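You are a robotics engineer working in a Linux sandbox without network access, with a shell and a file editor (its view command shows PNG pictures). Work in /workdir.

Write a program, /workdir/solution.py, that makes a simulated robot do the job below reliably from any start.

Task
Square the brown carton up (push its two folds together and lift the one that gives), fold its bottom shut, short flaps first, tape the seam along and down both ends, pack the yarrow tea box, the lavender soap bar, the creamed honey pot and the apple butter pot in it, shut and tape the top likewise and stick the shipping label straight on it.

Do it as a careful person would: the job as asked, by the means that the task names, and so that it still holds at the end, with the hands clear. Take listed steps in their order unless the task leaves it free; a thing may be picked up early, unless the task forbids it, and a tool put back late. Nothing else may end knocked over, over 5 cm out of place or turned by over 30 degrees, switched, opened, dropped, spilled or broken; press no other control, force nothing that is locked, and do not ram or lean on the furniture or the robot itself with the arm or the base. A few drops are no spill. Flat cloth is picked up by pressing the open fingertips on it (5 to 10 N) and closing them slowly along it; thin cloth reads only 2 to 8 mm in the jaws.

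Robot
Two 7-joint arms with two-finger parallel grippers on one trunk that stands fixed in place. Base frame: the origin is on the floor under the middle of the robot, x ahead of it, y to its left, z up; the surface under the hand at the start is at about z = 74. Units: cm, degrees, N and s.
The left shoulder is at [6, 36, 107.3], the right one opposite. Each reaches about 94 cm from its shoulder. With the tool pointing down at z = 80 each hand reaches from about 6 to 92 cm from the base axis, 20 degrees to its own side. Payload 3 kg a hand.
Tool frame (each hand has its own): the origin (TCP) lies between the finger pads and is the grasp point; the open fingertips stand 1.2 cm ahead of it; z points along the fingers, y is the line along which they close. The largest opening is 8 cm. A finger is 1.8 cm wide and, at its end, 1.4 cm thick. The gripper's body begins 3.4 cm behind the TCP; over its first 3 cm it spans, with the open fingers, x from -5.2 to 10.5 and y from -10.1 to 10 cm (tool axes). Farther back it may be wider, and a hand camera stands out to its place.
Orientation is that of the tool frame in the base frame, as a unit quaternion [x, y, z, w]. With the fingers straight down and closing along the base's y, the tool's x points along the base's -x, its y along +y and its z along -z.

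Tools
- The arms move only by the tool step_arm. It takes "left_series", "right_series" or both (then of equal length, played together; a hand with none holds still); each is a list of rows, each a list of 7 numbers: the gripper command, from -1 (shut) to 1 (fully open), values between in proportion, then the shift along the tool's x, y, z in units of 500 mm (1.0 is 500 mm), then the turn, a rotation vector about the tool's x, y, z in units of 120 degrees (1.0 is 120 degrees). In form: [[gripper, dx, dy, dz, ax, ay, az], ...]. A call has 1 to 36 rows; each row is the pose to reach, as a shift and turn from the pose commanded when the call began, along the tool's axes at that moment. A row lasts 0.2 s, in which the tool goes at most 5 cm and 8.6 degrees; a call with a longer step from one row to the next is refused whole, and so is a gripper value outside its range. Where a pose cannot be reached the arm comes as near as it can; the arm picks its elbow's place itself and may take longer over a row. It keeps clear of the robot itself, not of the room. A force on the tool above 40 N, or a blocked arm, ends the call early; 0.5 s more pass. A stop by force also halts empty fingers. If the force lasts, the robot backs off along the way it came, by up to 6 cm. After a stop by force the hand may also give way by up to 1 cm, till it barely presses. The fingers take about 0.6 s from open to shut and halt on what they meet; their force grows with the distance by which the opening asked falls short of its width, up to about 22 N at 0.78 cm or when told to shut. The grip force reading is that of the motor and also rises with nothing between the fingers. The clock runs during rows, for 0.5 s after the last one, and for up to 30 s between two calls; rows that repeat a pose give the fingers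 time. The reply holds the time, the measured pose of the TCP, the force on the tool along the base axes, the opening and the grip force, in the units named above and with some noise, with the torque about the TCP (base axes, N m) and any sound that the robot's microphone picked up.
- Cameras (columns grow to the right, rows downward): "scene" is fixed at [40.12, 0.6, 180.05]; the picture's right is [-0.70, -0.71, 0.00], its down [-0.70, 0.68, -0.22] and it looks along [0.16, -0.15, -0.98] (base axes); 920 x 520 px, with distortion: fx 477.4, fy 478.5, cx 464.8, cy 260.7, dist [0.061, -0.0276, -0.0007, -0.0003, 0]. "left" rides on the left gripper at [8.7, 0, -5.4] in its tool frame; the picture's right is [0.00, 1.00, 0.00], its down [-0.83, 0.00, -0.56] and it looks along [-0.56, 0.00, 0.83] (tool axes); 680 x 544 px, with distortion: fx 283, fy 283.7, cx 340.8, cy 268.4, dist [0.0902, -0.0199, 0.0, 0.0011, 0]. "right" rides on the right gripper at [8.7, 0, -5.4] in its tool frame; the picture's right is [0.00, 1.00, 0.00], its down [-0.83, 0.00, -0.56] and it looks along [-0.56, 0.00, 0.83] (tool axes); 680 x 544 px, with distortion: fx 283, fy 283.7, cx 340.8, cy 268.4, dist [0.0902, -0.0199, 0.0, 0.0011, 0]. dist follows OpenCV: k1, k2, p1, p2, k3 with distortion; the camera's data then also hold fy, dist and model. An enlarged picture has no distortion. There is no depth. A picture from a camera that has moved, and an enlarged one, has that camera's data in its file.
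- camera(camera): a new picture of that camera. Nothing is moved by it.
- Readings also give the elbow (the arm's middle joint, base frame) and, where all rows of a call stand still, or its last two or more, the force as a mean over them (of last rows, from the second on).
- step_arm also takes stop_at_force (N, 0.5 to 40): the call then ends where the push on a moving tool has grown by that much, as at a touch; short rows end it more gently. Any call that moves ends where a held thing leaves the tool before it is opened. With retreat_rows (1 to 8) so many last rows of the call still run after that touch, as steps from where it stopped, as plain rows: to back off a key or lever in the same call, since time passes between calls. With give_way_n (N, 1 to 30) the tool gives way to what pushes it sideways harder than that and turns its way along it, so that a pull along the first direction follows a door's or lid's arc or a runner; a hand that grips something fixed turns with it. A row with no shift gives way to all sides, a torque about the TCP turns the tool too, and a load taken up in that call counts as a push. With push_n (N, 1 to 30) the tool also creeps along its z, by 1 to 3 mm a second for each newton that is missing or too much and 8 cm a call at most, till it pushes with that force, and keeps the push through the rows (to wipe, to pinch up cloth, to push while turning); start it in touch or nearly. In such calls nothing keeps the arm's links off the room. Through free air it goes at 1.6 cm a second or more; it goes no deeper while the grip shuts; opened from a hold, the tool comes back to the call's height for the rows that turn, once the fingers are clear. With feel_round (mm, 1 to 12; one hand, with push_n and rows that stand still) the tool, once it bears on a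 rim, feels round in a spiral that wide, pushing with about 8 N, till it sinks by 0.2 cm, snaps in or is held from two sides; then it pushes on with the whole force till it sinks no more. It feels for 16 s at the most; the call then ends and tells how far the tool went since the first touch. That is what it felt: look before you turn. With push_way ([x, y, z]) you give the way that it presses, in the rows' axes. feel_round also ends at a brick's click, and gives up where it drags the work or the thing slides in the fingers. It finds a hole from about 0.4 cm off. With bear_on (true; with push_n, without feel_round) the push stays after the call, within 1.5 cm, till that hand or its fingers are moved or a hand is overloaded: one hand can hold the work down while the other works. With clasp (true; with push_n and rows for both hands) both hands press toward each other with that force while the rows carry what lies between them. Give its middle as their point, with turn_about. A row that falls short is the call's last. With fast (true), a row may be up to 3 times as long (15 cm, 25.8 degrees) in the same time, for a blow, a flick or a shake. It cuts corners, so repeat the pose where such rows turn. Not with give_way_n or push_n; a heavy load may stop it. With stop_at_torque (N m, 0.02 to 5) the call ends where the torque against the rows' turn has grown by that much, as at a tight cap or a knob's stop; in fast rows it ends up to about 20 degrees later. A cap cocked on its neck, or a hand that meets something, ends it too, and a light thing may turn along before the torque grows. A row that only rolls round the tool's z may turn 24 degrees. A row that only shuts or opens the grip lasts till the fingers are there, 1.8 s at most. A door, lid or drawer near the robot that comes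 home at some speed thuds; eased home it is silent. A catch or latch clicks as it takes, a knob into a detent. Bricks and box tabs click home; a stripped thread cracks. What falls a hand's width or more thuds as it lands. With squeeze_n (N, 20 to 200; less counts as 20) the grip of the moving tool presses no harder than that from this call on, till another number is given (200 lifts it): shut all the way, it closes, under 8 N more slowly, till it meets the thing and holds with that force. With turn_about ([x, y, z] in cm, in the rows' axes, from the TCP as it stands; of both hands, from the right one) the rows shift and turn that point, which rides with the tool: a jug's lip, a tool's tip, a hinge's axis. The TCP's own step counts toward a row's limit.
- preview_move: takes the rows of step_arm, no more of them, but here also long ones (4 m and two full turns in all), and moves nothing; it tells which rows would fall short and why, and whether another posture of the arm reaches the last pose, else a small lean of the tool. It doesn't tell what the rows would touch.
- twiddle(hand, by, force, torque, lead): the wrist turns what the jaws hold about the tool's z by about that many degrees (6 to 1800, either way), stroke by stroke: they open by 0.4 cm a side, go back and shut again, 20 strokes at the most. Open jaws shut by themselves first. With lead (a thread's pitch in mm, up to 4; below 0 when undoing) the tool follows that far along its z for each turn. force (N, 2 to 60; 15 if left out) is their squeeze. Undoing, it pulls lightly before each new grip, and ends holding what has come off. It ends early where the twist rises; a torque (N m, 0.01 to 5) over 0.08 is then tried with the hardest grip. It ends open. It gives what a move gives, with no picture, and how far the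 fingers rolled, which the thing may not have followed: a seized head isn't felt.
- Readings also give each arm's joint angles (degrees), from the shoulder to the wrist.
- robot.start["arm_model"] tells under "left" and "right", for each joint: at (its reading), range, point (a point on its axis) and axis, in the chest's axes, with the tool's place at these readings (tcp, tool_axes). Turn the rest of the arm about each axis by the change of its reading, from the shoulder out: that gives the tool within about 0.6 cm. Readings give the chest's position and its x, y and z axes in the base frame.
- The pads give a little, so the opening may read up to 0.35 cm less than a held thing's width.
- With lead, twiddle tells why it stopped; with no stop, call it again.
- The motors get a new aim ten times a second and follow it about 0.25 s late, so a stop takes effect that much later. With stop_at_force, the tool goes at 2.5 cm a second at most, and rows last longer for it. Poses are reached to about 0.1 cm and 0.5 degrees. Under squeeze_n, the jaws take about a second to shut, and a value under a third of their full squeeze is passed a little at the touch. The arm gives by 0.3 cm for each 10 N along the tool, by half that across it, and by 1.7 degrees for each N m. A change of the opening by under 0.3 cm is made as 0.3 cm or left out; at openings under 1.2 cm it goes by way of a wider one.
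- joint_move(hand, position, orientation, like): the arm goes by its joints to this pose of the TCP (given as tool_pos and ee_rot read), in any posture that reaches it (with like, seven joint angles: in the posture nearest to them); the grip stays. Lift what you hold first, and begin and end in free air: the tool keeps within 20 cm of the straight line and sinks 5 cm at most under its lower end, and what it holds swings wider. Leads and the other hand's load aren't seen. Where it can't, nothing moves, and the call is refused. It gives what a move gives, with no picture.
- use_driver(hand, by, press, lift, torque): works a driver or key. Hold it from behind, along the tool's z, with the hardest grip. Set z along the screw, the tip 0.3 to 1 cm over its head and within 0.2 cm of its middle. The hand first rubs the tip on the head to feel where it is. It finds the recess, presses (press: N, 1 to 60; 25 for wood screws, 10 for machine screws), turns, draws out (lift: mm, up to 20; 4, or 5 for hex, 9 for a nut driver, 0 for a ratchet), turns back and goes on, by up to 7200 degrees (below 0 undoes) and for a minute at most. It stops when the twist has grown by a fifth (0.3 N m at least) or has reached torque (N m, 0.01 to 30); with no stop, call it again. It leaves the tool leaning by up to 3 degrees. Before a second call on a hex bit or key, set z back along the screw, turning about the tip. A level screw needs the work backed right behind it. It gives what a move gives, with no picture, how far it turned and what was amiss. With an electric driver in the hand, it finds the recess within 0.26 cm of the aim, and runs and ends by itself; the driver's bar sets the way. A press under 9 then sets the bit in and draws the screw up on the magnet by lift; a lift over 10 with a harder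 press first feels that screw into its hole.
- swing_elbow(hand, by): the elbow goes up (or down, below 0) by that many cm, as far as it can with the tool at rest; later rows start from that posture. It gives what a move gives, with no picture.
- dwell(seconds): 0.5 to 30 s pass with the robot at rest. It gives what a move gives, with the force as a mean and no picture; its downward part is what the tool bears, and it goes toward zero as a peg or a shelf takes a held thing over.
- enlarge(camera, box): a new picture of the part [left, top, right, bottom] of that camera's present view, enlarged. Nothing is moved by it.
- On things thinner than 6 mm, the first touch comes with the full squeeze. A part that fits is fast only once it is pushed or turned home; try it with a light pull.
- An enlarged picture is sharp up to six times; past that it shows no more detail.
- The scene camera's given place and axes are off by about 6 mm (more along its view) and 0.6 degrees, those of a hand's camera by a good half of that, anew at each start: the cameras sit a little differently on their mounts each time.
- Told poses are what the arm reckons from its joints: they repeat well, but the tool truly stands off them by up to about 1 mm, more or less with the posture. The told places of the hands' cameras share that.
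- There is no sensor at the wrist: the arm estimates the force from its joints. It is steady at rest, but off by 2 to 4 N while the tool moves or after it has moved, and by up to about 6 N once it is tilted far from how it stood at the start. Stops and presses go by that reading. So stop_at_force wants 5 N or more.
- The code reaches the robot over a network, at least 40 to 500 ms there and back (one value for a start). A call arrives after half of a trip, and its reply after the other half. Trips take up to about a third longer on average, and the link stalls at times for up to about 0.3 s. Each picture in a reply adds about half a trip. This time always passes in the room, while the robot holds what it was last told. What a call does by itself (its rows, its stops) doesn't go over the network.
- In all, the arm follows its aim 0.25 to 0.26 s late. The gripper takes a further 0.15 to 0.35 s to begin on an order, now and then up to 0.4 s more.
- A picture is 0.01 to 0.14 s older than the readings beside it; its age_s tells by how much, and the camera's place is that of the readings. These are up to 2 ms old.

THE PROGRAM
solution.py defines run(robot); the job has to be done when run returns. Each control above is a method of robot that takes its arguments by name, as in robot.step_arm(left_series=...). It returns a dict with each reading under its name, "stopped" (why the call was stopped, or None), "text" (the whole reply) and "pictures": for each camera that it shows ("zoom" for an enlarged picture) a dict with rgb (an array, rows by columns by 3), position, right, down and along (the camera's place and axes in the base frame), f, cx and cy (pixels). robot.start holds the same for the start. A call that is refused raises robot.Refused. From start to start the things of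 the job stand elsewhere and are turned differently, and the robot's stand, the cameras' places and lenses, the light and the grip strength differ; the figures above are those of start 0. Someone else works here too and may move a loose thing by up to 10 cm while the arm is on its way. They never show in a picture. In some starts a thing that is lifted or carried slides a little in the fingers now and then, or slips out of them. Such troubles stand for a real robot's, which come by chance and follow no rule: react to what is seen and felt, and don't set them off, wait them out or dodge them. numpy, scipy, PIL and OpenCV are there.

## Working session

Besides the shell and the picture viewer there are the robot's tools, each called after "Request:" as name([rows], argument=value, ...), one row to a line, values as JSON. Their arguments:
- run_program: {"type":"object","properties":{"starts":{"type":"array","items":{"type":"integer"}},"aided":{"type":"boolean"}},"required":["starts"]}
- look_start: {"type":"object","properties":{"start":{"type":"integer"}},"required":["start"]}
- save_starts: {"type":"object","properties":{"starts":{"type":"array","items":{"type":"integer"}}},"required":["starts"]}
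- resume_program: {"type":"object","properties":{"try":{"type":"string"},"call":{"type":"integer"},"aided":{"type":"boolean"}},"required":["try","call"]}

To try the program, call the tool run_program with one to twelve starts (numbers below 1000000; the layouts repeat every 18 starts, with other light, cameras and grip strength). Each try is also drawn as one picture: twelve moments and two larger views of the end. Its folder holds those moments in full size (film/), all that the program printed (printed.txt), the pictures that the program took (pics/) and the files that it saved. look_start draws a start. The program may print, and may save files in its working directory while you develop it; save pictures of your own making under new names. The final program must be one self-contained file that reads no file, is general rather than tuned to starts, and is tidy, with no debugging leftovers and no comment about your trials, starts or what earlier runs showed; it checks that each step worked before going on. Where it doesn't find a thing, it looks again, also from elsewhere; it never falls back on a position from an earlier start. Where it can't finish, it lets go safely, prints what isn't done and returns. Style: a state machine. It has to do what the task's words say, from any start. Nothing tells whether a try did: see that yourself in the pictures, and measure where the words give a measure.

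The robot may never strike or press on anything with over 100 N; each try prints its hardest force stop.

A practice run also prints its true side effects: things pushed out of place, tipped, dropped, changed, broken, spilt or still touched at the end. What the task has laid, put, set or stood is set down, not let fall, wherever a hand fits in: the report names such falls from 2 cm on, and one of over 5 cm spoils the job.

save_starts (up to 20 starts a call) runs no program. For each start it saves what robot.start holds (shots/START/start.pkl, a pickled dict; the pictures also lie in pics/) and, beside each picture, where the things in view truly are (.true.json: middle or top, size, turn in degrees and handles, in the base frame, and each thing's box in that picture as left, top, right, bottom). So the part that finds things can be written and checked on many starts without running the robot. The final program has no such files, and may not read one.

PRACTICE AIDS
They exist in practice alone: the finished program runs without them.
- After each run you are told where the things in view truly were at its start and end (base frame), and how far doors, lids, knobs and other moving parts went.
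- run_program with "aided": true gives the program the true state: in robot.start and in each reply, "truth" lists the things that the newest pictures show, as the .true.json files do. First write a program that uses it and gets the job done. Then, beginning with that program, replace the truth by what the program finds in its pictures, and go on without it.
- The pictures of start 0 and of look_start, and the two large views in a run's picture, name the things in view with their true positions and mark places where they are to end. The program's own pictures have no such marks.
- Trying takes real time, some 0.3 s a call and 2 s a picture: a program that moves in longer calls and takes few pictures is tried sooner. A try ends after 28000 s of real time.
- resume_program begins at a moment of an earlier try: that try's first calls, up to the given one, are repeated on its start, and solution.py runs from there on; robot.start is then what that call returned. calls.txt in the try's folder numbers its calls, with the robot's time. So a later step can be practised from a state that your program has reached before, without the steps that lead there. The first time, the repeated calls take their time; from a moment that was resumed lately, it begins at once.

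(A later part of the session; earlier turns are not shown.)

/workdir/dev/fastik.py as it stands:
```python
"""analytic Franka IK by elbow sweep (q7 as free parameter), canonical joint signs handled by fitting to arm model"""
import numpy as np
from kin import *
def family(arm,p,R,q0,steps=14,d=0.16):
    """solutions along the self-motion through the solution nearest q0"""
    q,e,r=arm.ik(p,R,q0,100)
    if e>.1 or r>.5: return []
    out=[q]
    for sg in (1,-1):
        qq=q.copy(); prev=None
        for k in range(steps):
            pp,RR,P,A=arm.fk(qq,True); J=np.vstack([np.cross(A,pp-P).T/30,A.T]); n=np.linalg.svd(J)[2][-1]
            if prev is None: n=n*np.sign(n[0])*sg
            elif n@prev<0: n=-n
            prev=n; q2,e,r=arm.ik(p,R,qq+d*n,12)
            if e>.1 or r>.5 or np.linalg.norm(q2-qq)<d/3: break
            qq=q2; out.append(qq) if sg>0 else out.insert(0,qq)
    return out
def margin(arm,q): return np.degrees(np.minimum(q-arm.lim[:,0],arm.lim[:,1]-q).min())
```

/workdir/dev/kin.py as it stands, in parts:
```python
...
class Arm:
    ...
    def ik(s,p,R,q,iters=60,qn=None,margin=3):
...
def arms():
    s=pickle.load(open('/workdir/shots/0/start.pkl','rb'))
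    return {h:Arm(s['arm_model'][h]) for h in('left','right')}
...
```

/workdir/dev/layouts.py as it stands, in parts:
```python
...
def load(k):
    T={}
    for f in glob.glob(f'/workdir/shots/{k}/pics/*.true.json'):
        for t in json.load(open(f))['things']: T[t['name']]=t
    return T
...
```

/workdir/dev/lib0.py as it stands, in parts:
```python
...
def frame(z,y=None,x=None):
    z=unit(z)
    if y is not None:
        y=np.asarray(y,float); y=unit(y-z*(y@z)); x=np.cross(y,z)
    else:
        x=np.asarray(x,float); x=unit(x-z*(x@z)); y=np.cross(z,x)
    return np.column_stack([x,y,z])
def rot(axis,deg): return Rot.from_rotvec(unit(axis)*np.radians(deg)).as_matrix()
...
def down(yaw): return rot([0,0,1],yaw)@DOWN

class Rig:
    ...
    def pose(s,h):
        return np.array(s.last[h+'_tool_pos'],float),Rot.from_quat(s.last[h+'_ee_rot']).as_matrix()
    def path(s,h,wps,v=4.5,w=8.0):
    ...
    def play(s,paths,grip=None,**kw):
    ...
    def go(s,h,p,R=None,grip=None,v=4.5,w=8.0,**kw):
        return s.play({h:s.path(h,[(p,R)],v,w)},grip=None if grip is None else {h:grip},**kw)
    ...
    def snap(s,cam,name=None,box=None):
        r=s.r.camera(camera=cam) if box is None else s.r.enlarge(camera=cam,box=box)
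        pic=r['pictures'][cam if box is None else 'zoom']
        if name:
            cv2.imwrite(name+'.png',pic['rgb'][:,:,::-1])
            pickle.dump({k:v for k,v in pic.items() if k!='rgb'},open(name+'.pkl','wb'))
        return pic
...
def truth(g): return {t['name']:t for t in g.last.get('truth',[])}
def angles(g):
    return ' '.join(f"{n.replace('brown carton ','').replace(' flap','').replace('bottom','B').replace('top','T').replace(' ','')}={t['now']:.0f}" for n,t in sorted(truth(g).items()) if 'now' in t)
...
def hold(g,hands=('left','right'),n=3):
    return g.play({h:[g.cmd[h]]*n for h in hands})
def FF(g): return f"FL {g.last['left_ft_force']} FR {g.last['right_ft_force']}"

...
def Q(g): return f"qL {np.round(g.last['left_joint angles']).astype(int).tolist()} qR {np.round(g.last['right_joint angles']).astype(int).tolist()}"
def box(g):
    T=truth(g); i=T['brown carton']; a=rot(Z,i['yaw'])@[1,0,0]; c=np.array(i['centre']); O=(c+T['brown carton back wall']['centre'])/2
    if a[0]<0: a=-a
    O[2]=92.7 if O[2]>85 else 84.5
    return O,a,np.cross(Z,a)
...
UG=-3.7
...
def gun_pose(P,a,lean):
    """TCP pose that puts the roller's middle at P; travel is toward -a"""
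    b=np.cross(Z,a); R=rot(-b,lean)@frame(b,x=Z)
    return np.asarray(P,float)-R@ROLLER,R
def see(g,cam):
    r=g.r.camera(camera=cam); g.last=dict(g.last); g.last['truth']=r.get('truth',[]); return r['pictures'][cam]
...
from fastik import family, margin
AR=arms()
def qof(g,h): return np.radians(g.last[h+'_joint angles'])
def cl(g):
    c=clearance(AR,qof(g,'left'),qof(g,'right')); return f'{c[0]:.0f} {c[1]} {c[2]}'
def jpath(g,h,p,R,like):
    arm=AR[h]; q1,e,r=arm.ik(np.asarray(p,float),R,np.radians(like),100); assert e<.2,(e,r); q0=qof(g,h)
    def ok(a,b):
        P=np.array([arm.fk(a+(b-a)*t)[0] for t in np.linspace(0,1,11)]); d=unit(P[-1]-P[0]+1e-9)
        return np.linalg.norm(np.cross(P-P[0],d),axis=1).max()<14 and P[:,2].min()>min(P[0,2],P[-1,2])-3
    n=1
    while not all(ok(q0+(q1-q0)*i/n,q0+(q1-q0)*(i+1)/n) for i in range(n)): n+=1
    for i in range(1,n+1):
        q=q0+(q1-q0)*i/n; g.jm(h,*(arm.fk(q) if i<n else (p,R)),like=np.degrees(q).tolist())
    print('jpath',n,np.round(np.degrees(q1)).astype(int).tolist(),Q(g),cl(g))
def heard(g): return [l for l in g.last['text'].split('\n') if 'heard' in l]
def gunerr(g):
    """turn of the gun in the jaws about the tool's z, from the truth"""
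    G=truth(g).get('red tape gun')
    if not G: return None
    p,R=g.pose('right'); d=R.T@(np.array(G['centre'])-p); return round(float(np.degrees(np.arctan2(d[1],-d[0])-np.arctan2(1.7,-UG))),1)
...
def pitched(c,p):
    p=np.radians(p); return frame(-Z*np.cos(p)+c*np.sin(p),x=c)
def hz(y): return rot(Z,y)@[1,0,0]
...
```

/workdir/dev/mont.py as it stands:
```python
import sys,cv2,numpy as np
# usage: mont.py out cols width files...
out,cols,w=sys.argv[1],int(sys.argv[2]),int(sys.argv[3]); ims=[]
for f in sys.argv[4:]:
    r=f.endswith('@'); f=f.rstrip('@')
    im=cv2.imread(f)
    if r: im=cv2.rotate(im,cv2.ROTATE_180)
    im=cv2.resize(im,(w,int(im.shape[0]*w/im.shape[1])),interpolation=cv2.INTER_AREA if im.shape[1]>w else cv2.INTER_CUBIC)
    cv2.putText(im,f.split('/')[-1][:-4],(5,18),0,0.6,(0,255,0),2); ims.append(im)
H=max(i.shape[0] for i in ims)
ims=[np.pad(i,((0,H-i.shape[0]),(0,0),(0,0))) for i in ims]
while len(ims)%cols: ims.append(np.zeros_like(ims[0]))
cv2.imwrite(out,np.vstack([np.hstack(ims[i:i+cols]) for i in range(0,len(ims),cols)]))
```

```bash
cd /workdir; cat > dev/bik.py <<'E'
import numpy as np, pickle
from scipy.spatial.transform import Rotation as Rot
class Chain:
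    def __init__(s,m,chest=(0,0,107.3)):
        s.at=np.radians(m['at']); s.lim=np.radians(m['range']); s.P=np.array(m['point'])+chest; A=np.array(m['axis'],float); s.A=A/np.linalg.norm(A,axis=1)[:,None]
        s.tcp=np.array(m['tcp'])+chest; s.R0=np.array(m['tool_axes']).T
        s.K=np.array([np.cross(np.eye(3),a) for a in s.A]); s.K2=s.K@s.K
    def fk(s,q):
        q=np.atleast_2d(q); n=len(q); R=np.tile(np.eye(3),(n,1,1)); t=np.zeros((n,3)); P=np.empty((n,7,3)); A=np.empty((n,7,3))
        for i in range(7):
            P[:,i]=R@s.P[i]+t; A[:,i]=R@s.A[i]; d=(q[:,i]-s.at[i])[:,None,None]
            R=R@(np.eye(3)+np.sin(d)*s.K[i]+(1-np.cos(d))*s.K2[i]); t=P[:,i]-R@s.P[i]
        return R@s.tcp+t,R@s.R0,P,A
    def solve(s,p,R,q,like=None,iters=50,margin=4):
        lo,hi=s.lim[:,0]+np.radians(margin),s.lim[:,1]-np.radians(margin); q=np.clip(np.atleast_2d(q),lo,hi)
        for k in range(iters+1):
            pp,RR,P,A=s.fk(q); e=np.c_[(p-pp)/30,Rot.from_matrix(R@RR.transpose(0,2,1)).as_rotvec()]
            if k==iters: break
            J=np.concatenate([np.cross(A,pp[:,None]-P)/30,A],2).transpose(0,2,1); free=np.ones_like(q)
            for _ in range(2):
                Jf=J*free[:,None]; Ji=Jf.transpose(0,2,1)@np.linalg.inv(Jf@Jf.transpose(0,2,1)+2e-3*np.eye(6))
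                pull=0.3*(like-q)*free if like is not None and k<iters-8 else np.zeros_like(q)
                dq=(Ji@(e-(Jf@pull[...,None])[...,0])[...,None])[...,0]+pull
                free=free*((q+dq>lo)&(q+dq<hi))
            q=np.clip(q+dq*np.minimum(1,.3/(np.abs(dq).max(1,keepdims=True)+1e-9)),lo,hi)
        return q,np.linalg.norm(e,axis=1)<3e-3
    def postures(s,p,R,like,n=30):
        like=np.radians(like); seeds=like+np.random.default_rng(0).normal(0,.6,(n,7))*np.linspace(0,1.5,n)[:,None]
        q,ok=s.solve(p,R,seeds,like); q=q[ok]; return q[np.argsort(np.linalg.norm(q-like,axis=1))]
def chains():
    s=pickle.load(open('/workdir/shots/0/start.pkl','rb')); return {h:Chain(s['arm_model'][h]) for h in('left','right')}
E
python3 - <<'E'
import re
s=open('dev/lib0.py').read()
s=s.replace("arm=AR[h]; q1,e,r=arm.ik(np.asarray(p,float),R,np.radians(like),100); assert e<.2,(e,r); q0=qof(g,h)","arm=AR[h]; q1=CH[h].postures(np.asarray(p,float),R,like)[0]; q0=qof(g,h)")
s=s.replace("AR=arms()","AR=arms()\nfrom bik import chains\nCH=chains()")
open('dev/lib0.py','w').write(s)
E
python3 - <<'E'
import sys,time; sys.path.insert(0,'/workdir/dev')
from lib0 import *
a=hz(20); b=np.cross(Z,a); O=np.array([55.15,-21,84.75]); R=frame(-Z+np.tan(np.radians(20))*a,y=b); P=O-9*a+.35*Z-1.2*R[:,2]
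t=time.time(); q=CH['left'].postures(P+14*Z,R,[10,30,-40,100,20,60,0]); print(time.time()-t,np.degrees(q[[0,-1]]).round(),len(q))
q=CH['left'].postures(P+14*Z,R,[40,20,10,100,0,60,60]); print(np.degrees(q[[0,-1]]).round(),len(q))
E
grep -h jpath runs/03[0-2]_start11/printed.txt | head; grep -h qL runs/028_start11/printed.txt | head -3; tail -1 runs/043_start11/calls.txt
```

```text
0.020536422729492188 [[ 85.  38. -33.  83.  -0.  60.  79.]
 [ 85.  38. -33.  83.  -0.  60.  79.]] 23
[[ 60.  33.   1.  83. -23.  63.  91.]
 [ 60.  33.   1.  83. -23.  63.  91.]] 27
jpath 2 [-45, 55, 56, 66, 44, 104, 79] qL [82, 39, -27, 88, -4, 53, 84] qR [-44, 54, 55, 66, 45, 105, 78] 11 flange elbow
qL [84, 32, -30, 80, -5, 67, 81] qR [-10, 4, -13, 117, 1, 59, -34]
305 620.0 s camera
```

```bash
cd /workdir; cat > solution.py <<'E'
import sys; sys.path.insert(0,'/workdir/dev')
from lib0 import *
def run(robot):
    g=Rig(robot); see(g,'scene'); O,a,b=box(g); O[2]=84.4; T=O+0.35*Z
    def tell(tag): print(tag,FF(g),'M',g.last['right_moment'],' '.join(w for w in angles(g).split() if 'ktT=' in w or 'kT=' in w or 'ntT=' in w),heard(g),cl(g),gunerr(g))
    R=frame(-Z+np.tan(np.radians(20))*a,y=b); tip=T-9*a; P=tip+0.35*Z-1.2*R[:,2]
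    jpath(g,'left',P+14*Z,R,[82,39,-27,88,-4,53,84]); g.go('left',P+7*Z,R,grip=1); g.go('left',P+0.5*Z,R,v=1); g.go('left',P-1.2*Z,R,v=0.3); see(g,'left'); tell('straddle')
    see(g,'right'); G=truth(g)['red tape gun']; c=np.array(G['centre']); A=rot(Z,G['yaw']); R=down(G['yaw']); H=c+A@[UG,-1.7,0]; print(H)
    g.go('right',H+[0,0,8],R,grip=0.1); g.go('right',H,R,v=2); g.play({'right':[g.cmd['right']]},grip={'right':-1},squeeze_n=20); hold(g,['right']); g.go('right',H+32*Z,R,v=2); print(g.last['right_finger_force'],gunerr(g),truth(g).get('red tape gun'))
    jpath(g,'right',*gun_pose(T+10*a-15*b+10*Z,a,0),[-45,55,56,66,43,104,79]); see(g,'right'); print(gunerr(g))
    g.go('right',*gun_pose(T+16*a+4*Z,a,0)); g.snap('left','l1'); g.snap('right','r1')
    for s,h in ((15,-5),(13.5,-5),(12.7,-5),(12.6,-2),(12.6,-.5),(12.6,.5),(12,.6),(8,.6),(2,.6)):
        g.go('right',*gun_pose(T+s*a+h*Z,a,0),v=2 if s==15 else .5); tell((s,h))
    print(Q(g)); g.snap('left','l2')
    p,R=g.cmd['left']; g.go('left',p+4*Z,v=1); g.go('left',p+6*Z+18*b)
    R=frame(-Z-np.tan(np.radians(28))*b,x=b); tip=T+6*a+6*b; P=tip+0.42*Z-1.2*R[:,2]
    jpath(g,'left',P+5*Z+10*b,R,[30,30,10,100,20,50,-60])
    g.go('right',*gun_pose(T-5*a+0.6*Z,a,25),v=.6); tell(-5)
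    g.go('left',P+3*Z+3*b,R,grip=0); g.go('left',P+0.5*Z,R,v=1); g.go('left',P-0.7*Z,R,v=.3); tell('left on'); print(Q(g))
    for s,h,l in ((-9,.6,40),(-12.4,.7,50),(-14.2,.4,50),(-14.2,-1.2,50),(-13.1,-1.2,50),(-13.1,-5,50),(-13.1,-5,42),(-13.1,-5,35),(-16,-5,35)):
        g.go('right',*gun_pose(T+s*a+h*Z,a,l),v=.5,w=2); tell((s,h,l))
    print(Q(g)); g.go('left',g.cmd['left'][0]+4*Z,v=1); g.go('left',g.cmd['left'][0]+10*Z+10*b); g.go('right',g.cmd['right'][0]+[0,-6,18])
    jpath(g,'right',H+30*Z,down(10),[-9,15,-12,110,4,55,-35])
    g.go('right',H+1.5*Z); g.go('right',H-0.2*Z,v=.5); g.go('right',H-0.2*Z,grip=0.1); g.go('right',H+30*Z); see(g,'right'); print(truth(g).get('red tape gun'))
    g.go('left',[52,-15,108],down(0)@rot([0,1,0],20)); g.snap('left','l3'); see(g,'left'); print(box(g))
E
```

```text
(no output)
```

Request:
resume_program(try="runs/043_start11", call=305, aided=true)

```text
start 11: the program ran to its end; ended at 721 s after 56 calls; force stops 0; side effects: none; picture: runs/044_start11/film.png
truly, at the start (base frame, cm): brown carton middle [58.7, -9.7, 74.2], turned -85.0 degrees; yarrow tea box middle [61.8, 33.3, 75.8], turned 178.0 degrees; brown carton inside top [54.3, -10.1, 82.8], turned -85.0 degrees; lavender soap bar middle [71.1, 12.4, 75.3], turned 124.0 degrees; creamed honey pot middle [52.0, 14.6, 76.0], turned 72.0 degrees; apple butter pot middle [50.4, 30.9, 76.0], turned 98.0 degrees; shipping label middle [85.3, 16.8, 81.5], turned -74.0 degrees; brown carton back wall middle [60.1, -26.7, 75.2], turned to 178.0 degrees (shut 90.0, open 0.0); brown carton left wall middle [58.4, -6.2, 74.9], turned to 2.0 degrees (shut 90.0, open 0.0); brown carton back top flap middle [69.4, -25.9, 75.2], turned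 to 0.0 degrees (shut 90.0, open 0.0); brown carton front top flap middle [68.1, -9.0, 74.2], turned to 0.0 degrees (shut 90.0, open 0.0); brown carton back bottom flap middle [50.7, -27.4, 75.2], turned to 0.0 degrees (shut 90.0, open 0.0); brown carton left top flap middle [67.4, -5.5, 74.9], turned to 0.0 degrees (shut 90.0, open 0.0); brown carton right wall middle [60.4, -30.2, 74.5], turned to 2.0 degrees (shut 90.0, open 0.0); brown carton front bottom flap middle [49.4, -10.5, 74.2], turned to 0.0 degrees (shut 90.0, open 0.0); brown carton left bottom flap middle [49.5, -7.0, 74.9], turned to 0.0 degrees (shut 90.0, open 0.0)
truly, at the end (base frame, cm): brown carton middle [52.2, -12.3, 79.2], turned 16.0 degrees; yarrow tea box middle [53.9, -17.3, 76.1], turned -74.0 degrees; lavender soap bar middle [54.2, -17.4, 79.2], turned -74.0 degrees; creamed honey pot middle [56.2, -25.3, 76.4], turned -178.0 degrees; apple butter pot middle [56.2, -25.5, 80.5], turned -155.0 degrees; shipping label middle [85.3, 16.9, 81.5], turned -75.0 degrees; brown carton front top flap middle [53.0, -15.2, 87.4], turned to 43.6 degrees (shut 90.0, open 0.0); brown carton back top flap middle [56.7, -26.1, 87.5], turned to 42.8 degrees (shut 90.0, open 0.0); brown carton left top flap middle [47.3, -22.6, 84.0], turned to 88.9 degrees (shut 90.0, open 0.0); brown carton right top flap middle [62.5, -18.6, 83.9], turned to 90.1 degrees (shut 90.0, open 0.0); red tape gun middle [65.7, -54.5, 76.9], turned 10.0 degrees; brown carton left wall middle [43.1, -23.9, 79.2], turned to 87.8 degrees (shut 90.0, open 0.0); brown carton back wall middle [57.5, -28.9, 79.2], turned to 92.2 degrees (shut 90.0, open 0.0); brown carton right bottom flap middle [62.5, -18.6, 74.8], turned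 to 92.5 degrees (shut 90.0, open 0.0); brown carton back bottom flap middle [56.4, -24.7, 74.2], turned to 90.0 degrees (shut 90.0, open 0.0)
truly, parts that move: brown carton back wall turns from 90 (shut) to 0 (open) degrees: 178 at the start, 92.2 to 178 on the way, 92.2 at the end; brown carton left wall turns from 90 (shut) to 0 (open) degrees: 2 at the start, 2 to 87.8 on the way, 87.8 at the end; brown carton back top flap turns from 90 (shut) to 0 (open) degrees: 0 at the start, -69.8 to 90 on the way, 42.8 at the end; brown carton front top flap turns from 90 (shut) to 0 (open) degrees: 0 at the start, -69.2 to 90.3 on the way, 43.6 at the end; brown carton back bottom flap turns from 90 (shut) to 0 (open) degrees: 0 at the start, 0 to 90 on the way, 90 at the end; brown carton left top flap turns from 90 (shut) to 0 (open) degrees: 0 at the start, 0 to 148.2 on the way, 88.9 at the end; brown carton right wall turns from 90 (shut) to 0 (open) degrees: 2 at the start, 2 to 87.8 on the way, 87.8 at the end; brown carton front bottom flap turns from 90 (shut) to 0 (open) degrees: 0 at the start, 0 to 90.3 on the way, 90.1 at the end
-1.6, 3.0, 19.0] FR [0.0, 1.0, -6.9] M [0.29, -0.15, 0.5] backT=90 frontT=90 [] 12 flange elbow 1.4
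(12, 0.6) FL [-1.6, 2.7, 18.9] FR [0.9, 0.6, -5.4] M [0.16, -0.16, 0.39] backT=90 frontT=90 [] 13 flange elbow 1.8
(8, 0.6) FL [-1.3, 2.8, 18.9] FR [1.0, 3.3, -6.6] M [0.21, 0.04, 0.64] backT=90 frontT=90 [] 10 flange hand 1.2
(2, 0.6) FL [-1.3, 2.8, 18.9] FR [1.6, 0.9, -5.1] M [0.19, -0.2, 0.58] backT=90 frontT=90 [] 5 flange hand 0.4
qL [78, 47, -24, 87, -3, 46, 85] qR [-51, 44, 56, 108, 48, 84, 53]
jpath 1 [25, 21, 15, 124, 38, 15, -67] qL [24, 21, 16, 124, 38, 15, -67] qR [-51, 44, 56, 108, 48, 84, 54] 16 flange fingers
-5 FL [-0.4, 1.3, 1.6] FR [-0.2, 2.0, -1.8] M [0.3, -0.18, 0.47] backT=43 frontT=90 [] 17 hand fingers 1.0
left on FL [-3.1, 3.8, 11.8] FR [-0.2, 2.6, -3.5] M [0.37, -0.08, 0.47] backT=43 frontT=90 [] 10 wrist fingers 1.4
qL [34, 38, 11, 105, 28, 14, -55] qR [-77, 28, 68, 134, 50, 90, 17]
(-9, 0.6, 40) FL [-3.1, 3.8, 12.0] FR [0.8, 0.4, -1.3] M [0.33, -0.31, 0.36] backT=43 frontT=90 [] 13 wrist fingers 1.1
(-12.4, 0.7, 50) FL [-3.6, 4.3, 12.5] FR [-1.6, 2.3, -5.5] M [0.05, 0.22, 0.22] backT=43 frontT=90 [] 17 wrist fingers 0.4
(-14.2, 0.4, 50) FL [-3.6, 4.3, 12.5] FR [-0.6, 1.8, -5.5] M [0.18, 0.14, 0.4] backT=43 frontT=90 [] 19 wrist fingers 1.6
(-14.2, -1.2, 50) FL [-3.3, 4.1, 12.2] FR [-0.7, 0.0, -5.2] M [-0.01, 0.08, 0.46] backT=43 frontT=90 [] 19 wrist fingers 1.1
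(-13.1, -1.2, 50) FL [-3.2, 4.1, 12.3] FR [-4.4, 0.2, -4.6] M [0.21, 0.25, 0.36] backT=43 frontT=90 [] 18 wrist fingers 1.5
(-13.1, -5, 50) FL [-3.1, 3.9, 12.5] FR [-2.0, 0.0, -5.4] M [0.15, 0.24, 0.62] backT=43 frontT=90 [] 19 hand hand 0.0
(-13.1, -5, 42) FL [-3.0, 4.6, 12.5] FR [-2.8, -1.5, -5.0] M [-0.02, 0.42, 0.61] backT=43 frontT=90 [] 17 hand fingers 0.7
(-13.1, -5, 35) FL [-3.2, 4.1, 12.6] FR [-4.0, -1.3, -5.4] M [0.1, 0.41, 0.47] backT=43 frontT=90 [] 15 hand fingers -0.5
(-16, -5, 35) FL [-2.3, 3.2, 11.9] FR [2.1, 1.6, -6.3] M [0.24, 0.21, 0.65] backT=43 frontT=90 [] 17 wrist fingers -0.6
qL [34, 38, 11, 105, 28, 14, -55] qR [-94, 22, 68, 152, 40, 91, -8]
jpath 1 [-9, 9, -12, 108, 2, 64, -32] qL [29, 11, 9, 123, 32, 25, -59] qR [-9, 9, -12, 108, 2, 64, -32] 36 wrist elbow
{'name': 'red tape gun', 'centre': [65.7, -54.5, 76.9], 'size': [30.7, 12.5, 5.8], 'yaw': 10.0, 'tilt': 0, 'foot_top_z': [74.0, 79.8], 'handles': [[56.8, -57.9, 76.9]]}
(array([ 54.85, -20.6 ,  84.5 ]), array([0.9612617 , 0.27563736, 0.        ]), array([-0.27563736,  0.9612617 ,  0.        ]))
```

```bash
cd /workdir/runs/044_start11; head -14 printed.txt | cut -c1-260; echo; grep -v qL ../032_start11/printed.txt | head -16 | cut -c1-200; python3 ../../dev/mont.py /tmp/m.png 3 500 l1.png l2.png r1.png film/04*.png film/06*.png film/08*.png
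```

```text
jpath 1 [81, 36, -28, 83, -4, 60, 81] qL [81, 36, -27, 83, -5, 60, 81] qR [-7, 17, -15, 99, 5, 64, -34] 10 flange elbow
straddle FL [-1.5, 3.2, 19.1] FR [-0.4, -0.5, 0.7] M [-0.1, -0.05, 0.12] backT=90 frontT=90 [] 17 wrist upper 66.2
[ 62.05141322 -56.81667144  76.9       ]
19.8 1.8 {'name': 'red tape gun', 'centre': [65.2, -54.5, 107.6], 'size': [30.7, 12.5, 5.8], 'yaw': 10.0, 'tilt': 19, 'foot_top_z': [99.9, 115.4], 'handles': [[56.7, -57.7, 110.7]]}
jpath 2 [-42, 60, 54, 64, 40, 103, 75] qL [79, 47, -24, 87, -3, 46, 85] qR [-42, 59, 52, 64, 42, 104, 74] 14 flange elbow
2.1
(15, -5) FL [-1.1, 2.7, 18.5] FR [-0.2, 0.8, -5.1] M [0.06, -0.16, 0.45] backT=90 frontT=90 [] 8 flange elbow 2.3
(13.5, -5) FL [-1.4, 2.9, 18.6] FR [2.6, 4.1, -4.4] M [0.36, -0.62, 0.41] backT=90 frontT=90 [] 9 flange elbow 2.4
(12.7, -5) FL [-1.5, 3.0, 18.8] FR [5.8, 3.1, -5.3] M [0.52, -0.77, 0.52] backT=90 frontT=90 [] 10 flange elbow 3.0
(12.6, -2) FL [-1.5, 2.9, 18.7] FR [4.8, 2.9, -6.0] M [0.42, -0.77, 0.35] backT=90 frontT=90 [] 11 flange elbow 4.4
(12.6, -0.5) FL [-1.2, 2.9, 18.3] FR [2.9, 2.6, -5.2] M [0.43, -0.44, 0.36] backT=90 frontT=90 [] 12 flange elbow 4.1
(12.6, 0.5) FL [-1.6, 3.0, 19.0] FR [0.0, 1.0, -6.9] M [0.29, -0.15, 0.5] backT=90 frontT=90 [] 12 flange elbow 1.4
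(12, 0.6) FL [-1.6, 2.7, 18.9] FR [0.9, 0.6, -5.4] M [0.16, -0.16, 0.39] backT=90 frontT=90 [] 13 flange elbow 1.8
(8, 0.6) FL [-1.3, 2.8, 18.9] FR [1.0, 3.3, -6.6] M [0.21, 0.04, 0.64] backT=90 frontT=90 [] 10 flange hand 1.2

ready FL [-1.4, 1.5, 21.5] FR [0.7, 1.8, -5.5] M [0.23, -0.17, 0.5] backB=90 frontB=90 [] 7 flange elbow [0.0, -0.0, -0.0]
13.6 FL [-1.8, 1.8, 21.8] FR [0.1, 1.0, -6.2] M [0.37, -0.08, 0.38] backB=90 frontB=90 [] 8 flange elbow [0.0, 0.1, 0.0]
13.2 FL [-2.0, 1.7, 21.9] FR [1.2, 1.5, -7.7] M [0.61, 0.05, 0.6] backB=90 frontB=90 [] 8 flange elbow [0.0, 0.0, 0.1]
12.9 FL [-2.2, 1.7, 21.9] FR [3.6, 2.1, -5.9] M [0.49, -0.4, 0.54] backB=90 frontB=90 [] 8 flange elbow [0.0, 0.1, 0.0]
12.6 FL [-2.0, 2.0, 21.6] FR [4.1, 2.9, -5.7] M [0.59, -0.56, 0.37] backB=90 frontB=90 ['heard: rip'] 9 flange elbow [0.1, 0.1, -0.0]
('up', -4) FL [-2.7, 1.7, 21.8] FR [3.2, 2.7, -5.5] M [0.4, -0.76, 0.29] backB=90 frontB=90 [] 9 flange elbow [0.1, 0.0, -0.0]
('up', -2) FL [-3.1, 2.3, 21.7] FR [3.1, 2.0, -7.3] M [0.43, -0.83, 0.26] backB=90 frontB=90 ['heard: rip'] 9 flange elbow [0.1, -0.0, 0.0]
('up', -0.5) FL [-1.9, 1.7, 21.2] FR [4.5, 4.0, -6.2] M [0.46, -0.48, 0.51] backB=90 frontB=90 [] 9 flange elbow [0.2, 0.0, 0.0]
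('top', 12.6) FL [-2.0, 1.9, 21.7] FR [0.0, 1.2, -7.1] M [0.36, 0.04, 0.29] backB=90 frontB=90 [] 10 flange elbow [0.0, 0.1, 0.0]
('top', 12) FL [-1.8, 1.7, 21.4] FR [1.8, 2.3, -4.5] M [0.31, -0.22, 0.47] backB=90 frontB=90 [] 10 flange elbow [0.1, 0.0, 0.0]
('top', 11) FL [-1.8, 1.6, 21.4] FR [1.4, 3.1, 2.8] M [0.26, -0.14, 0.5] backB=90 frontB=90 ['heard: rip'] 11 flange elbow [0.0, 0.1, 0.2]
('top', 8) FL [-1.8, 1.8, 21.3] FR [1.7, 3.2, 0.8] M [0.33, -0.05, 0.55] backB=90 frontB=90 ['heard: rip'] 11 flange hand [0.0, 0.1, 0.2]
('top', 4) FL [-2.1, 2.0, 21.4] FR [0.0, 2.1, 2.6] M [0.18, -0.01, 0.53] backB=90 frontB=90 ['heard: rip'] 7 flange hand [0.0, 0.0, 0.2]
orce: 37.2
right_joint angles: [-54.3, 37.4, 61.2, 106.5, 53.3, 87.8, 59.9]
right_elbow: [24.91, -49.9, 130.0]
```

View /tmp/m.png

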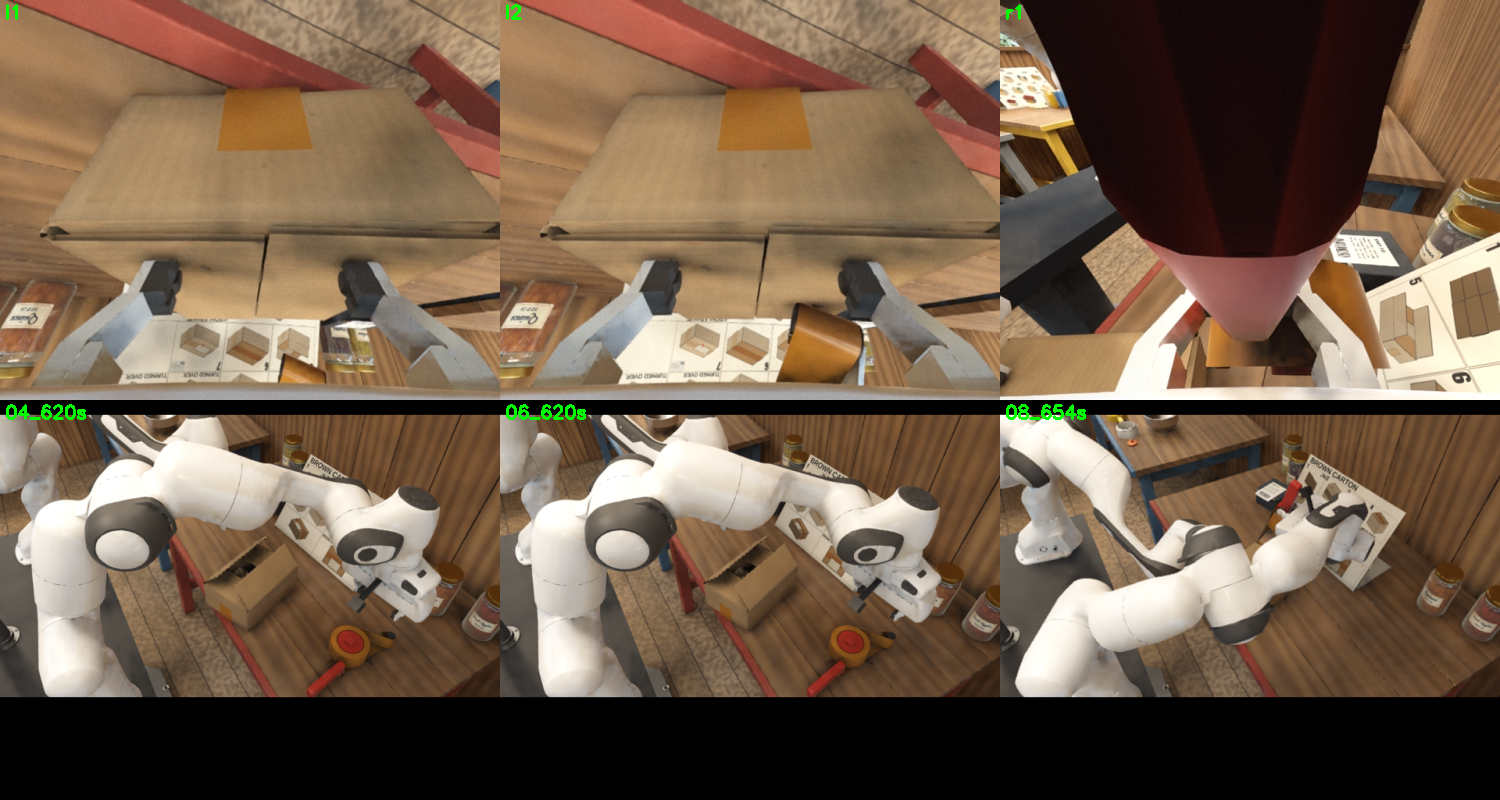

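```bash
cd /workdir
python3 - <<'E'
s=open('/workdir/solution.py').read()
s=s.replace("def run(robot):","""DR=np.radians(19)
def gun_pose(P,a,lean):
    b=np.cross(Z,a); R=rot(-b,lean)@frame(b*np.cos(DR)-Z*np.sin(DR),x=Z)
    return np.asarray(P,float)-R@[-17.8*np.cos(DR),-3.05,17.8*np.sin(DR)],R
def gunerr(g):
    G=truth(g).get('red tape gun')
    if not G or 'handles' not in G: return None
    p,R=g.pose('right'); return r1(R.T@(np.array(G['centre'])-p)),r1(R.T@(np.array(G['handles'][0])-p))
def run(robot):""")
s=s.replace("R=down(G['yaw']); H=","R=RG=pitched(-hz(G['yaw']),-15); H=")
s=s.replace("print(g.last['right_finger_force'],gunerr(g),truth(g).get('red tape gun'))","print(g.last['right_finger_force'],gunerr(g),truth(g).get('red tape gun')['tilt'])")
s=s.replace("jpath(g,'right',H+30*Z,down(10),","jpath(g,'right',H+30*Z,RG,")
s=s.replace("'M',g.last['right_moment'],","")
open('/workdir/solution.py','w').write(s)
E
```

```text
(no output)
```

Request:
resume_program(try="runs/043_start11", call=305, aided=true)

```text
start 11: the program ran to its end; ended at 720 s after 56 calls; force stops 0; side effects: none; picture: runs/045_start11/film.png
truly, at the start (base frame, cm): brown carton middle [58.7, -9.7, 74.2], turned -85.0 degrees; yarrow tea box middle [61.8, 33.3, 75.8], turned 178.0 degrees; brown carton inside top [54.3, -10.1, 82.8], turned -85.0 degrees; lavender soap bar middle [71.1, 12.4, 75.3], turned 124.0 degrees; creamed honey pot middle [52.0, 14.6, 76.0], turned 72.0 degrees; apple butter pot middle [50.4, 30.9, 76.0], turned 98.0 degrees; shipping label middle [85.3, 16.8, 81.5], turned -74.0 degrees; brown carton back wall middle [60.1, -26.7, 75.2], turned to 178.0 degrees (shut 90.0, open 0.0); brown carton left wall middle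 [58.4, -6.2, 74.9], turned to 2.0 degrees (shut 90.0, open 0.0); brown carton back top flap middle [69.4, -25.9, 75.2], turned to 0.0 degrees (shut 90.0, open 0.0); brown carton front top flap middle [68.1, -9.0, 74.2], turned to 0.0 degrees (shut 90.0, open 0.0); brown carton back bottom flap middle [50.7, -27.4, 75.2], turned to 0.0 degrees (shut 90.0, open 0.0); brown carton left top flap middle [67.4, -5.5, 74.9], turned to 0.0 degrees (shut 90.0, open 0.0); brown carton right wall middle [60.4, -30.2, 74.5], turned to 2.0 degrees (shut 90.0, open 0.0); brown carton front bottom flap middle [49.4, -10.5, 74.2], turned to 0.0 degrees (shut 90.0, open 0.0); brown carton left bottom flap middle [49.5, -7.0, 74.9], turned to 0.0 degrees (shut 90.0, open 0.0)
truly, at the end (base frame, cm): brown carton middle [52.0, -13.0, 79.2], turned 19.0 degrees; shipping label middle [85.3, 16.9, 81.5], turned -75.0 degrees; brown carton front top flap middle [53.4, -17.0, 84.3], turned to 90.3 degrees (shut 90.0, open 0.0); brown carton left top flap middle [47.7, -23.5, 83.9], turned to 90.0 degrees (shut 90.0, open 0.0); brown carton back top flap middle [56.9, -25.0, 84.3], turned to 90.1 degrees (shut 90.0, open 0.0); brown carton right top flap middle [62.6, -18.5, 83.9], turned to 90.2 degrees (shut 90.0, open 0.0); red tape gun middle [65.7, -54.3, 76.9], turned 10.0 degrees; brown carton left wall middle [43.7, -25.1, 79.2], turned to 87.8 degrees (shut 90.0, open 0.0); brown carton right wall middle [66.7, -17.0, 79.2], turned to 87.8 degrees (shut 90.0, open 0.0); brown carton back wall middle [58.4, -29.1, 79.2], turned to 92.2 degrees (shut 90.0, open 0.0); brown carton back bottom flap middle [56.9, -25.0, 74.2], turned to 90.0 degrees (shut 90.0, open 0.0)
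truly, parts that move: brown carton back wall turns from 90 (shut) to 0 (open) degrees: 178 at the start, 92.2 to 178 on the way, 92.2 at the end; brown carton left wall turns from 90 (shut) to 0 (open) degrees: 2 at the start, 2 to 87.8 on the way, 87.8 at the end; brown carton back top flap turns from 90 (shut) to 0 (open) degrees: 0 at the start, 0 to 90.3 on the way, 90.1 at the end; brown carton front top flap turns from 90 (shut) to 0 (open) degrees: 0 at the start, 0 to 90.3 on the way, 90.3 at the end; brown carton back bottom flap turns from 90 (shut) to 0 (open) degrees: 0 at the start, 0 to 90 on the way, 90 at the end; brown carton left top flap turns from 90 (shut) to 0 (open) degrees: 0 at the start, 0 to 90.2 on the way, 90 at the end; brown carton right wall turns from 90 (shut) to 0 (open) degrees: 2 at the start, 2 to 87.8 on the way, 87.8 at the end; brown carton front bottom flap turns from 90 (shut) to 0 (open) degrees: 0 at the start, 0 to 0 on the way, 0 at the end
 -3.1] backT=90 frontT=90 [] 11 flange hand ([-3.2, 2.6, 1.2], [5.1, -1.4, -1.5])
(2, 0.6) FL [-1.7, 3.8, 20.1] FR [3.5, 1.0, 11.8] backT=90 frontT=90 ['heard: rip'] 5 flange hand ([-3.0, 3.1, 1.0], [4.8, -1.8, -1.3])
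qL [79, 47, -24, 86, -3, 46, 85] qR [-52, 34, 58, 111, 42, 76, 56]
jpath 1 [25, 21, 15, 124, 38, 15, -67] qL [25, 21, 15, 124, 38, 15, -67] qR [-52, 34, 58, 111, 42, 77, 56] 16 flange fingers
-5 FL [-0.8, 0.9, 1.8] FR [-0.2, 1.3, -0.6] backT=90 frontT=90 ['heard: rip, rip, rip'] 17 hand fingers ([-3.5, 2.0, 1.2], [5.3, -0.4, -1.6])
left on FL [-3.0, 2.8, 9.9] FR [0.3, 0.5, 3.2] backT=90 frontT=90 [] 10 wrist fingers ([-3.5, 1.9, 1.2], [5.3, -0.2, -1.6])
qL [34, 38, 10, 104, 29, 15, -55] qR [-86, -6, 74, 140, 66, 96, 9]
(-9, 0.6, 40) FL [-3.3, 3.3, 10.3] FR [1.0, 1.7, 0.2] backT=90 frontT=90 ['heard: rip, rip'] 13 wrist fingers ([-3.6, 1.8, 1.2], [5.4, -0.2, -1.7])
(-12.4, 0.7, 50) FL [-2.6, 2.7, 9.9] FR [-1.0, 2.3, -0.9] backT=90 frontT=90 ['heard: rip'] 17 wrist fingers ([-3.6, 1.8, 1.2], [5.3, -0.2, -1.7])
(-14.2, 0.4, 50) FL [-3.7, 3.0, 10.8] FR [-0.7, 1.9, -4.1] backT=90 frontT=90 [] 18 wrist fingers ([-3.6, 1.7, 1.3], [5.3, -0.0, -1.7])
(-14.2, -1.2, 50) FL [-3.2, 2.8, 10.2] FR [-0.9, -0.1, -4.7] backT=90 frontT=90 [] 19 wrist fingers ([-3.6, 1.7, 1.2], [5.3, -0.0, -1.7])
(-13.1, -1.2, 50) FL [-2.3, 1.7, 9.6] FR [-5.2, 0.0, -4.6] backT=90 frontT=90 ['heard: rip'] 18 wrist fingers ([-3.6, 1.7, 1.3], [5.2, 0.1, -1.6])
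(-13.1, -5, 50) FL [-2.6, 2.3, 10.0] FR [-3.0, 0.3, -4.3] backT=90 frontT=90 [] 19 wrist fingers ([-3.6, 1.6, 1.2], [5.3, 0.1, -1.6])
(-13.1, -5, 42) FL [-1.8, 0.7, 9.2] FR [-1.4, -0.5, -6.7] backT=90 frontT=90 ['heard: rip, snap'] 17 wrist fingers ([-3.7, 1.6, 1.2], [5.3, 0.1, -1.6])
(-13.1, -5, 35) FL [-2.1, 2.0, 9.8] FR [-3.6, -1.9, -4.7] backT=90 frontT=90 [] 15 wrist fingers ([-3.7, 1.6, 1.3], [5.3, 0.2, -1.7])
(-16, -5, 35) FL [-2.2, 2.1, 10.1] FR [2.2, 0.9, -6.4] backT=90 frontT=90 [] 17 wrist fingers ([-3.7, 1.5, 1.3], [5.2, 0.2, -1.6])
qL [34, 38, 10, 104, 28, 14, -55] qR [-83, -17, 61, 160, 61, 102, -19]
jpath 1 [-10, 3, -12, 119, 12, 46, -39] qL [28, 11, 11, 123, 31, 24, -58] qR [-18, 3, -4, 119, 11, 46, -39] 38 wrist elbow
{'name': 'red tape gun', 'centre': [65.7, -54.3, 76.9], 'size': [30.7, 12.5, 5.8], 'yaw': 10.0, 'tilt': 0, 'foot_top_z': [74.0, 79.8], 'handles': [[56.8, -57.7, 76.9]]}
(array([ 55.2 , -21.05,  84.5 ]), array([0.94551858, 0.32556815, 0.        ]), array([-0.32556815,  0.94551858,  0.        ]))
```

```bash
cd /workdir/runs/045_start11; head -14 printed.txt | cut -c1-200;  python3 ../../dev/mont.py /tmp/m.png 3 450 l1.png l2.png l3.png
```

```text
jpath 1 [81, 36, -28, 83, -4, 60, 81] qL [81, 36, -27, 84, -5, 60, 81] qR [-7, 17, -15, 99, 5, 64, -34] 10 flange elbow
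straddle FL [-2.1, 4.2, 19.8] FR [0.0, -0.5, 0.6] backT=90 frontT=90 [] 17 wrist upper ([0.1, 3.5, 28.2], [9.4, 1.9, 28.1])
[ 62.05141322 -56.81667144  76.9       ]
18.4 ([-3.6, 1.7, 1.2], [5.3, -0.0, -1.7]) 4
jpath 2 [-40, 53, 50, 64, 30, 101, 75] qL [79, 47, -24, 86, -3, 46, 85] qR [-40, 53, 50, 64, 30, 101, 74] 15 flange elbow
([-3.5, 1.8, 1.3], [5.3, 0.0, -1.7])
(15, -5) FL [-2.4, 4.6, 20.6] FR [0.2, 1.8, -4.5] backT=90 frontT=90 [] 9 flange elbow ([-3.5, 1.8, 1.1], [5.4, 0.0, -1.7])
(13.5, -5) FL [-2.4, 5.0, 20.6] FR [2.6, 4.0, -4.5] backT=90 frontT=90 [] 11 flange elbow ([-3.4, 1.7, 1.2], [5.4, -0.0, -1.7])
(12.7, -5) FL [-2.5, 4.7, 20.6] FR [5.7, 3.4, -5.6] backT=90 frontT=90 ['heard: rip'] 11 flange fore ([-3.4, 1.9, 1.2], [5.4, -0.2, -1.7])
(12.6, -2) FL [-2.6, 4.8, 21.1] FR [5.2, 2.4, -5.3] backT=90 frontT=90 ['heard: rip'] 12 flange fore ([-3.5, 1.9, 1.3], [5.3, -0.2, -1.6])
(12.6, -0.5) FL [-2.9, 5.0, 20.8] FR [3.8, 2.9, -5.5] backT=90 frontT=90 [] 12 flange fore ([-3.5, 1.9, 1.2], [5.4, -0.3, -1.7])
(12.6, 0.5) FL [-2.3, 4.8, 20.6] FR [1.5, 0.9, -4.9] backT=90 frontT=90 [] 13 flange fore ([-3.5, 1.9, 1.2], [5.3, -0.2, -1.7])
(12, 0.6) FL [-2.3, 4.7, 21.1] FR [4.8, 1.9, -0.6] backT=90 frontT=90 ['heard: rip'] 13 flange fore ([-3.5, 1.9, 1.2], [5.4, -0.2, -1.7])
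(8, 0.6) FL [-2.1, 4.5, 20.6] FR [5.8, 4.2, -3.1] backT=90 frontT=90 [] 11 flange hand ([-3.2, 2.6, 1.2], [5.1, -1.4, -1.5])
```

View /tmp/m.png

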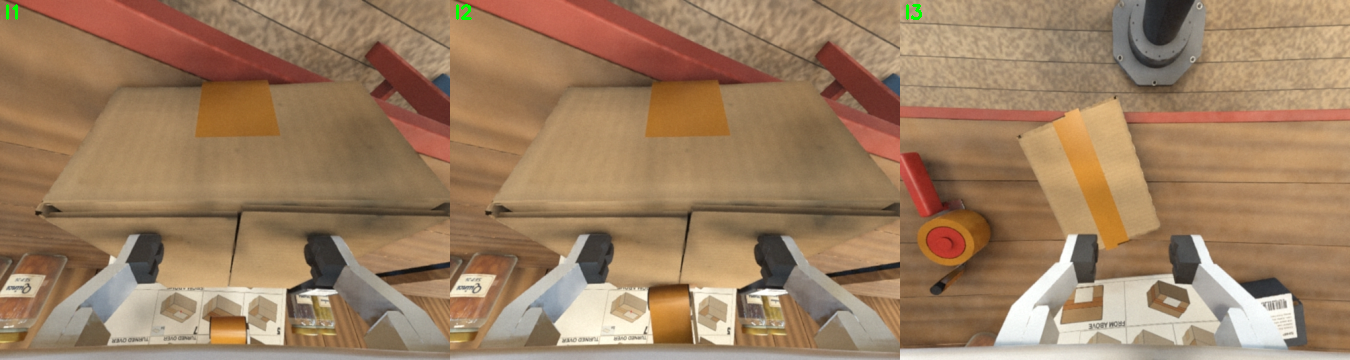

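```bash
cd /workdir
grep -o '"[^"]*goal[^"]*"[^]]*]' shots/0/pics/000_scene.true.json | head; python3 -c "
import json; d=json.load(open('shots/0/pics/000_scene.true.json')); print([k for k in d]); print({k:v for k,v in d.items() if k!='things'})" | cut -c1-600
cd runs/008_start0; python3 - <<'E'
import cv2,pickle,numpy as np,sys,glob
sys.path.insert(0,'/workdir/dev')
print(glob.glob('/workdir/runs/00[1-7]*/*.png')[:60])
E
```

```text
['time_s', 'things']
{'time_s': 0.0}
['/workdir/runs/007_start10/h3.png', '/workdir/runs/007_start10/s0.png', '/workdir/runs/007_start10/whole.png', '/workdir/runs/007_start10/h1.png', '/workdir/runs/007_start10/h3_z.png', '/workdir/runs/007_start10/h0.png', '/workdir/runs/007_start10/s0_z.png', '/workdir/runs/007_start10/whole_z.png', '/workdir/runs/007_start10/s2_z.png', '/workdir/runs/007_start10/s2.png', '/workdir/runs/007_start10/h2.png', '/workdir/runs/007_start10/s1.png', '/workdir/runs/007_start10/h1_z.png', '/workdir/runs/007_start10/h0_z.png', '/workdir/runs/007_start10/h2_z.png', '/workdir/runs/007_start10/s1_z.png', '/workdir/runs/007_start10/film.png', '/workdir/runs/005_start8/r1.png', '/workdir/runs/005_start8/v4_z.png', '/workdir/runs/005_start8/sc1.png', '/workdir/runs/005_start8/v1_z.png', '/workdir/runs/005_start8/v1.png', '/workdir/runs/005_start8/lifted.png', '/workdir/runs/005_start8/v2.png', '/workdir/runs/005_start8/above.png', '/workdir/runs/005_start8/v3_z.png', '/workdir/runs/005_start8/held.png', '/workdir/runs/005_start8/v2_z.png', '/workdir/runs/005_start8/v3.png', '/workdir/runs/005_start8/sc2.png', '/workdir/runs/005_start8/v4.png', '/workdir/runs/005_start8/film.png', '/workdir/runs/003_start8/leaf.png', '/workdir/runs/003_start8/leaf_z.png', '/workdir/runs/003_start8/scene1.png', '/workdir/runs/003_start8/film.png',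 '/workdir/runs/003_start8/gun.png', '/workdir/runs/004_start8/leaf2.png', '/workdir/runs/004_start8/cart_r_z.png', '/workdir/runs/004_start8/gun_l.png', '/workdir/runs/004_start8/feed_l_z.png', '/workdir/runs/004_start8/gun_l_z.png', '/workdir/runs/004_start8/leaf1.png', '/workdir/runs/004_start8/feed.png', '/workdir/runs/004_start8/gun_top2_z.png', '/workdir/runs/004_start8/gun_fl_z.png', '/workdir/runs/004_start8/gun_r_z.png', '/workdir/runs/004_start8/gun_fl.png', '/workdir/runs/004_start8/feed_l.png', '/workdir/runs/004_start8/gun_r.png', '/workdir/runs/004_start8/leaf3.png', '/workdir/runs/004_start8/gun_top.png', '/workdir/runs/004_start8/feed_z.png', '/workdir/runs/004_start8/gun_top_z.png', '/workdir/runs/004_start8/cart_r.png', '/workdir/runs/004_start8/gun_top2.png', '/workdir/runs/004_start8/film.png', '/workdir/runs/006_start10/h0.png', '/workdir/runs/006_start10/film.png']
```

```bash
cd /workdir/runs/004_start8; python3 ../../dev/mont.py /tmp/m.png 3 480 leaf3.png@ feed_l_z.png feed_z.png
```

```text
(no output)
```

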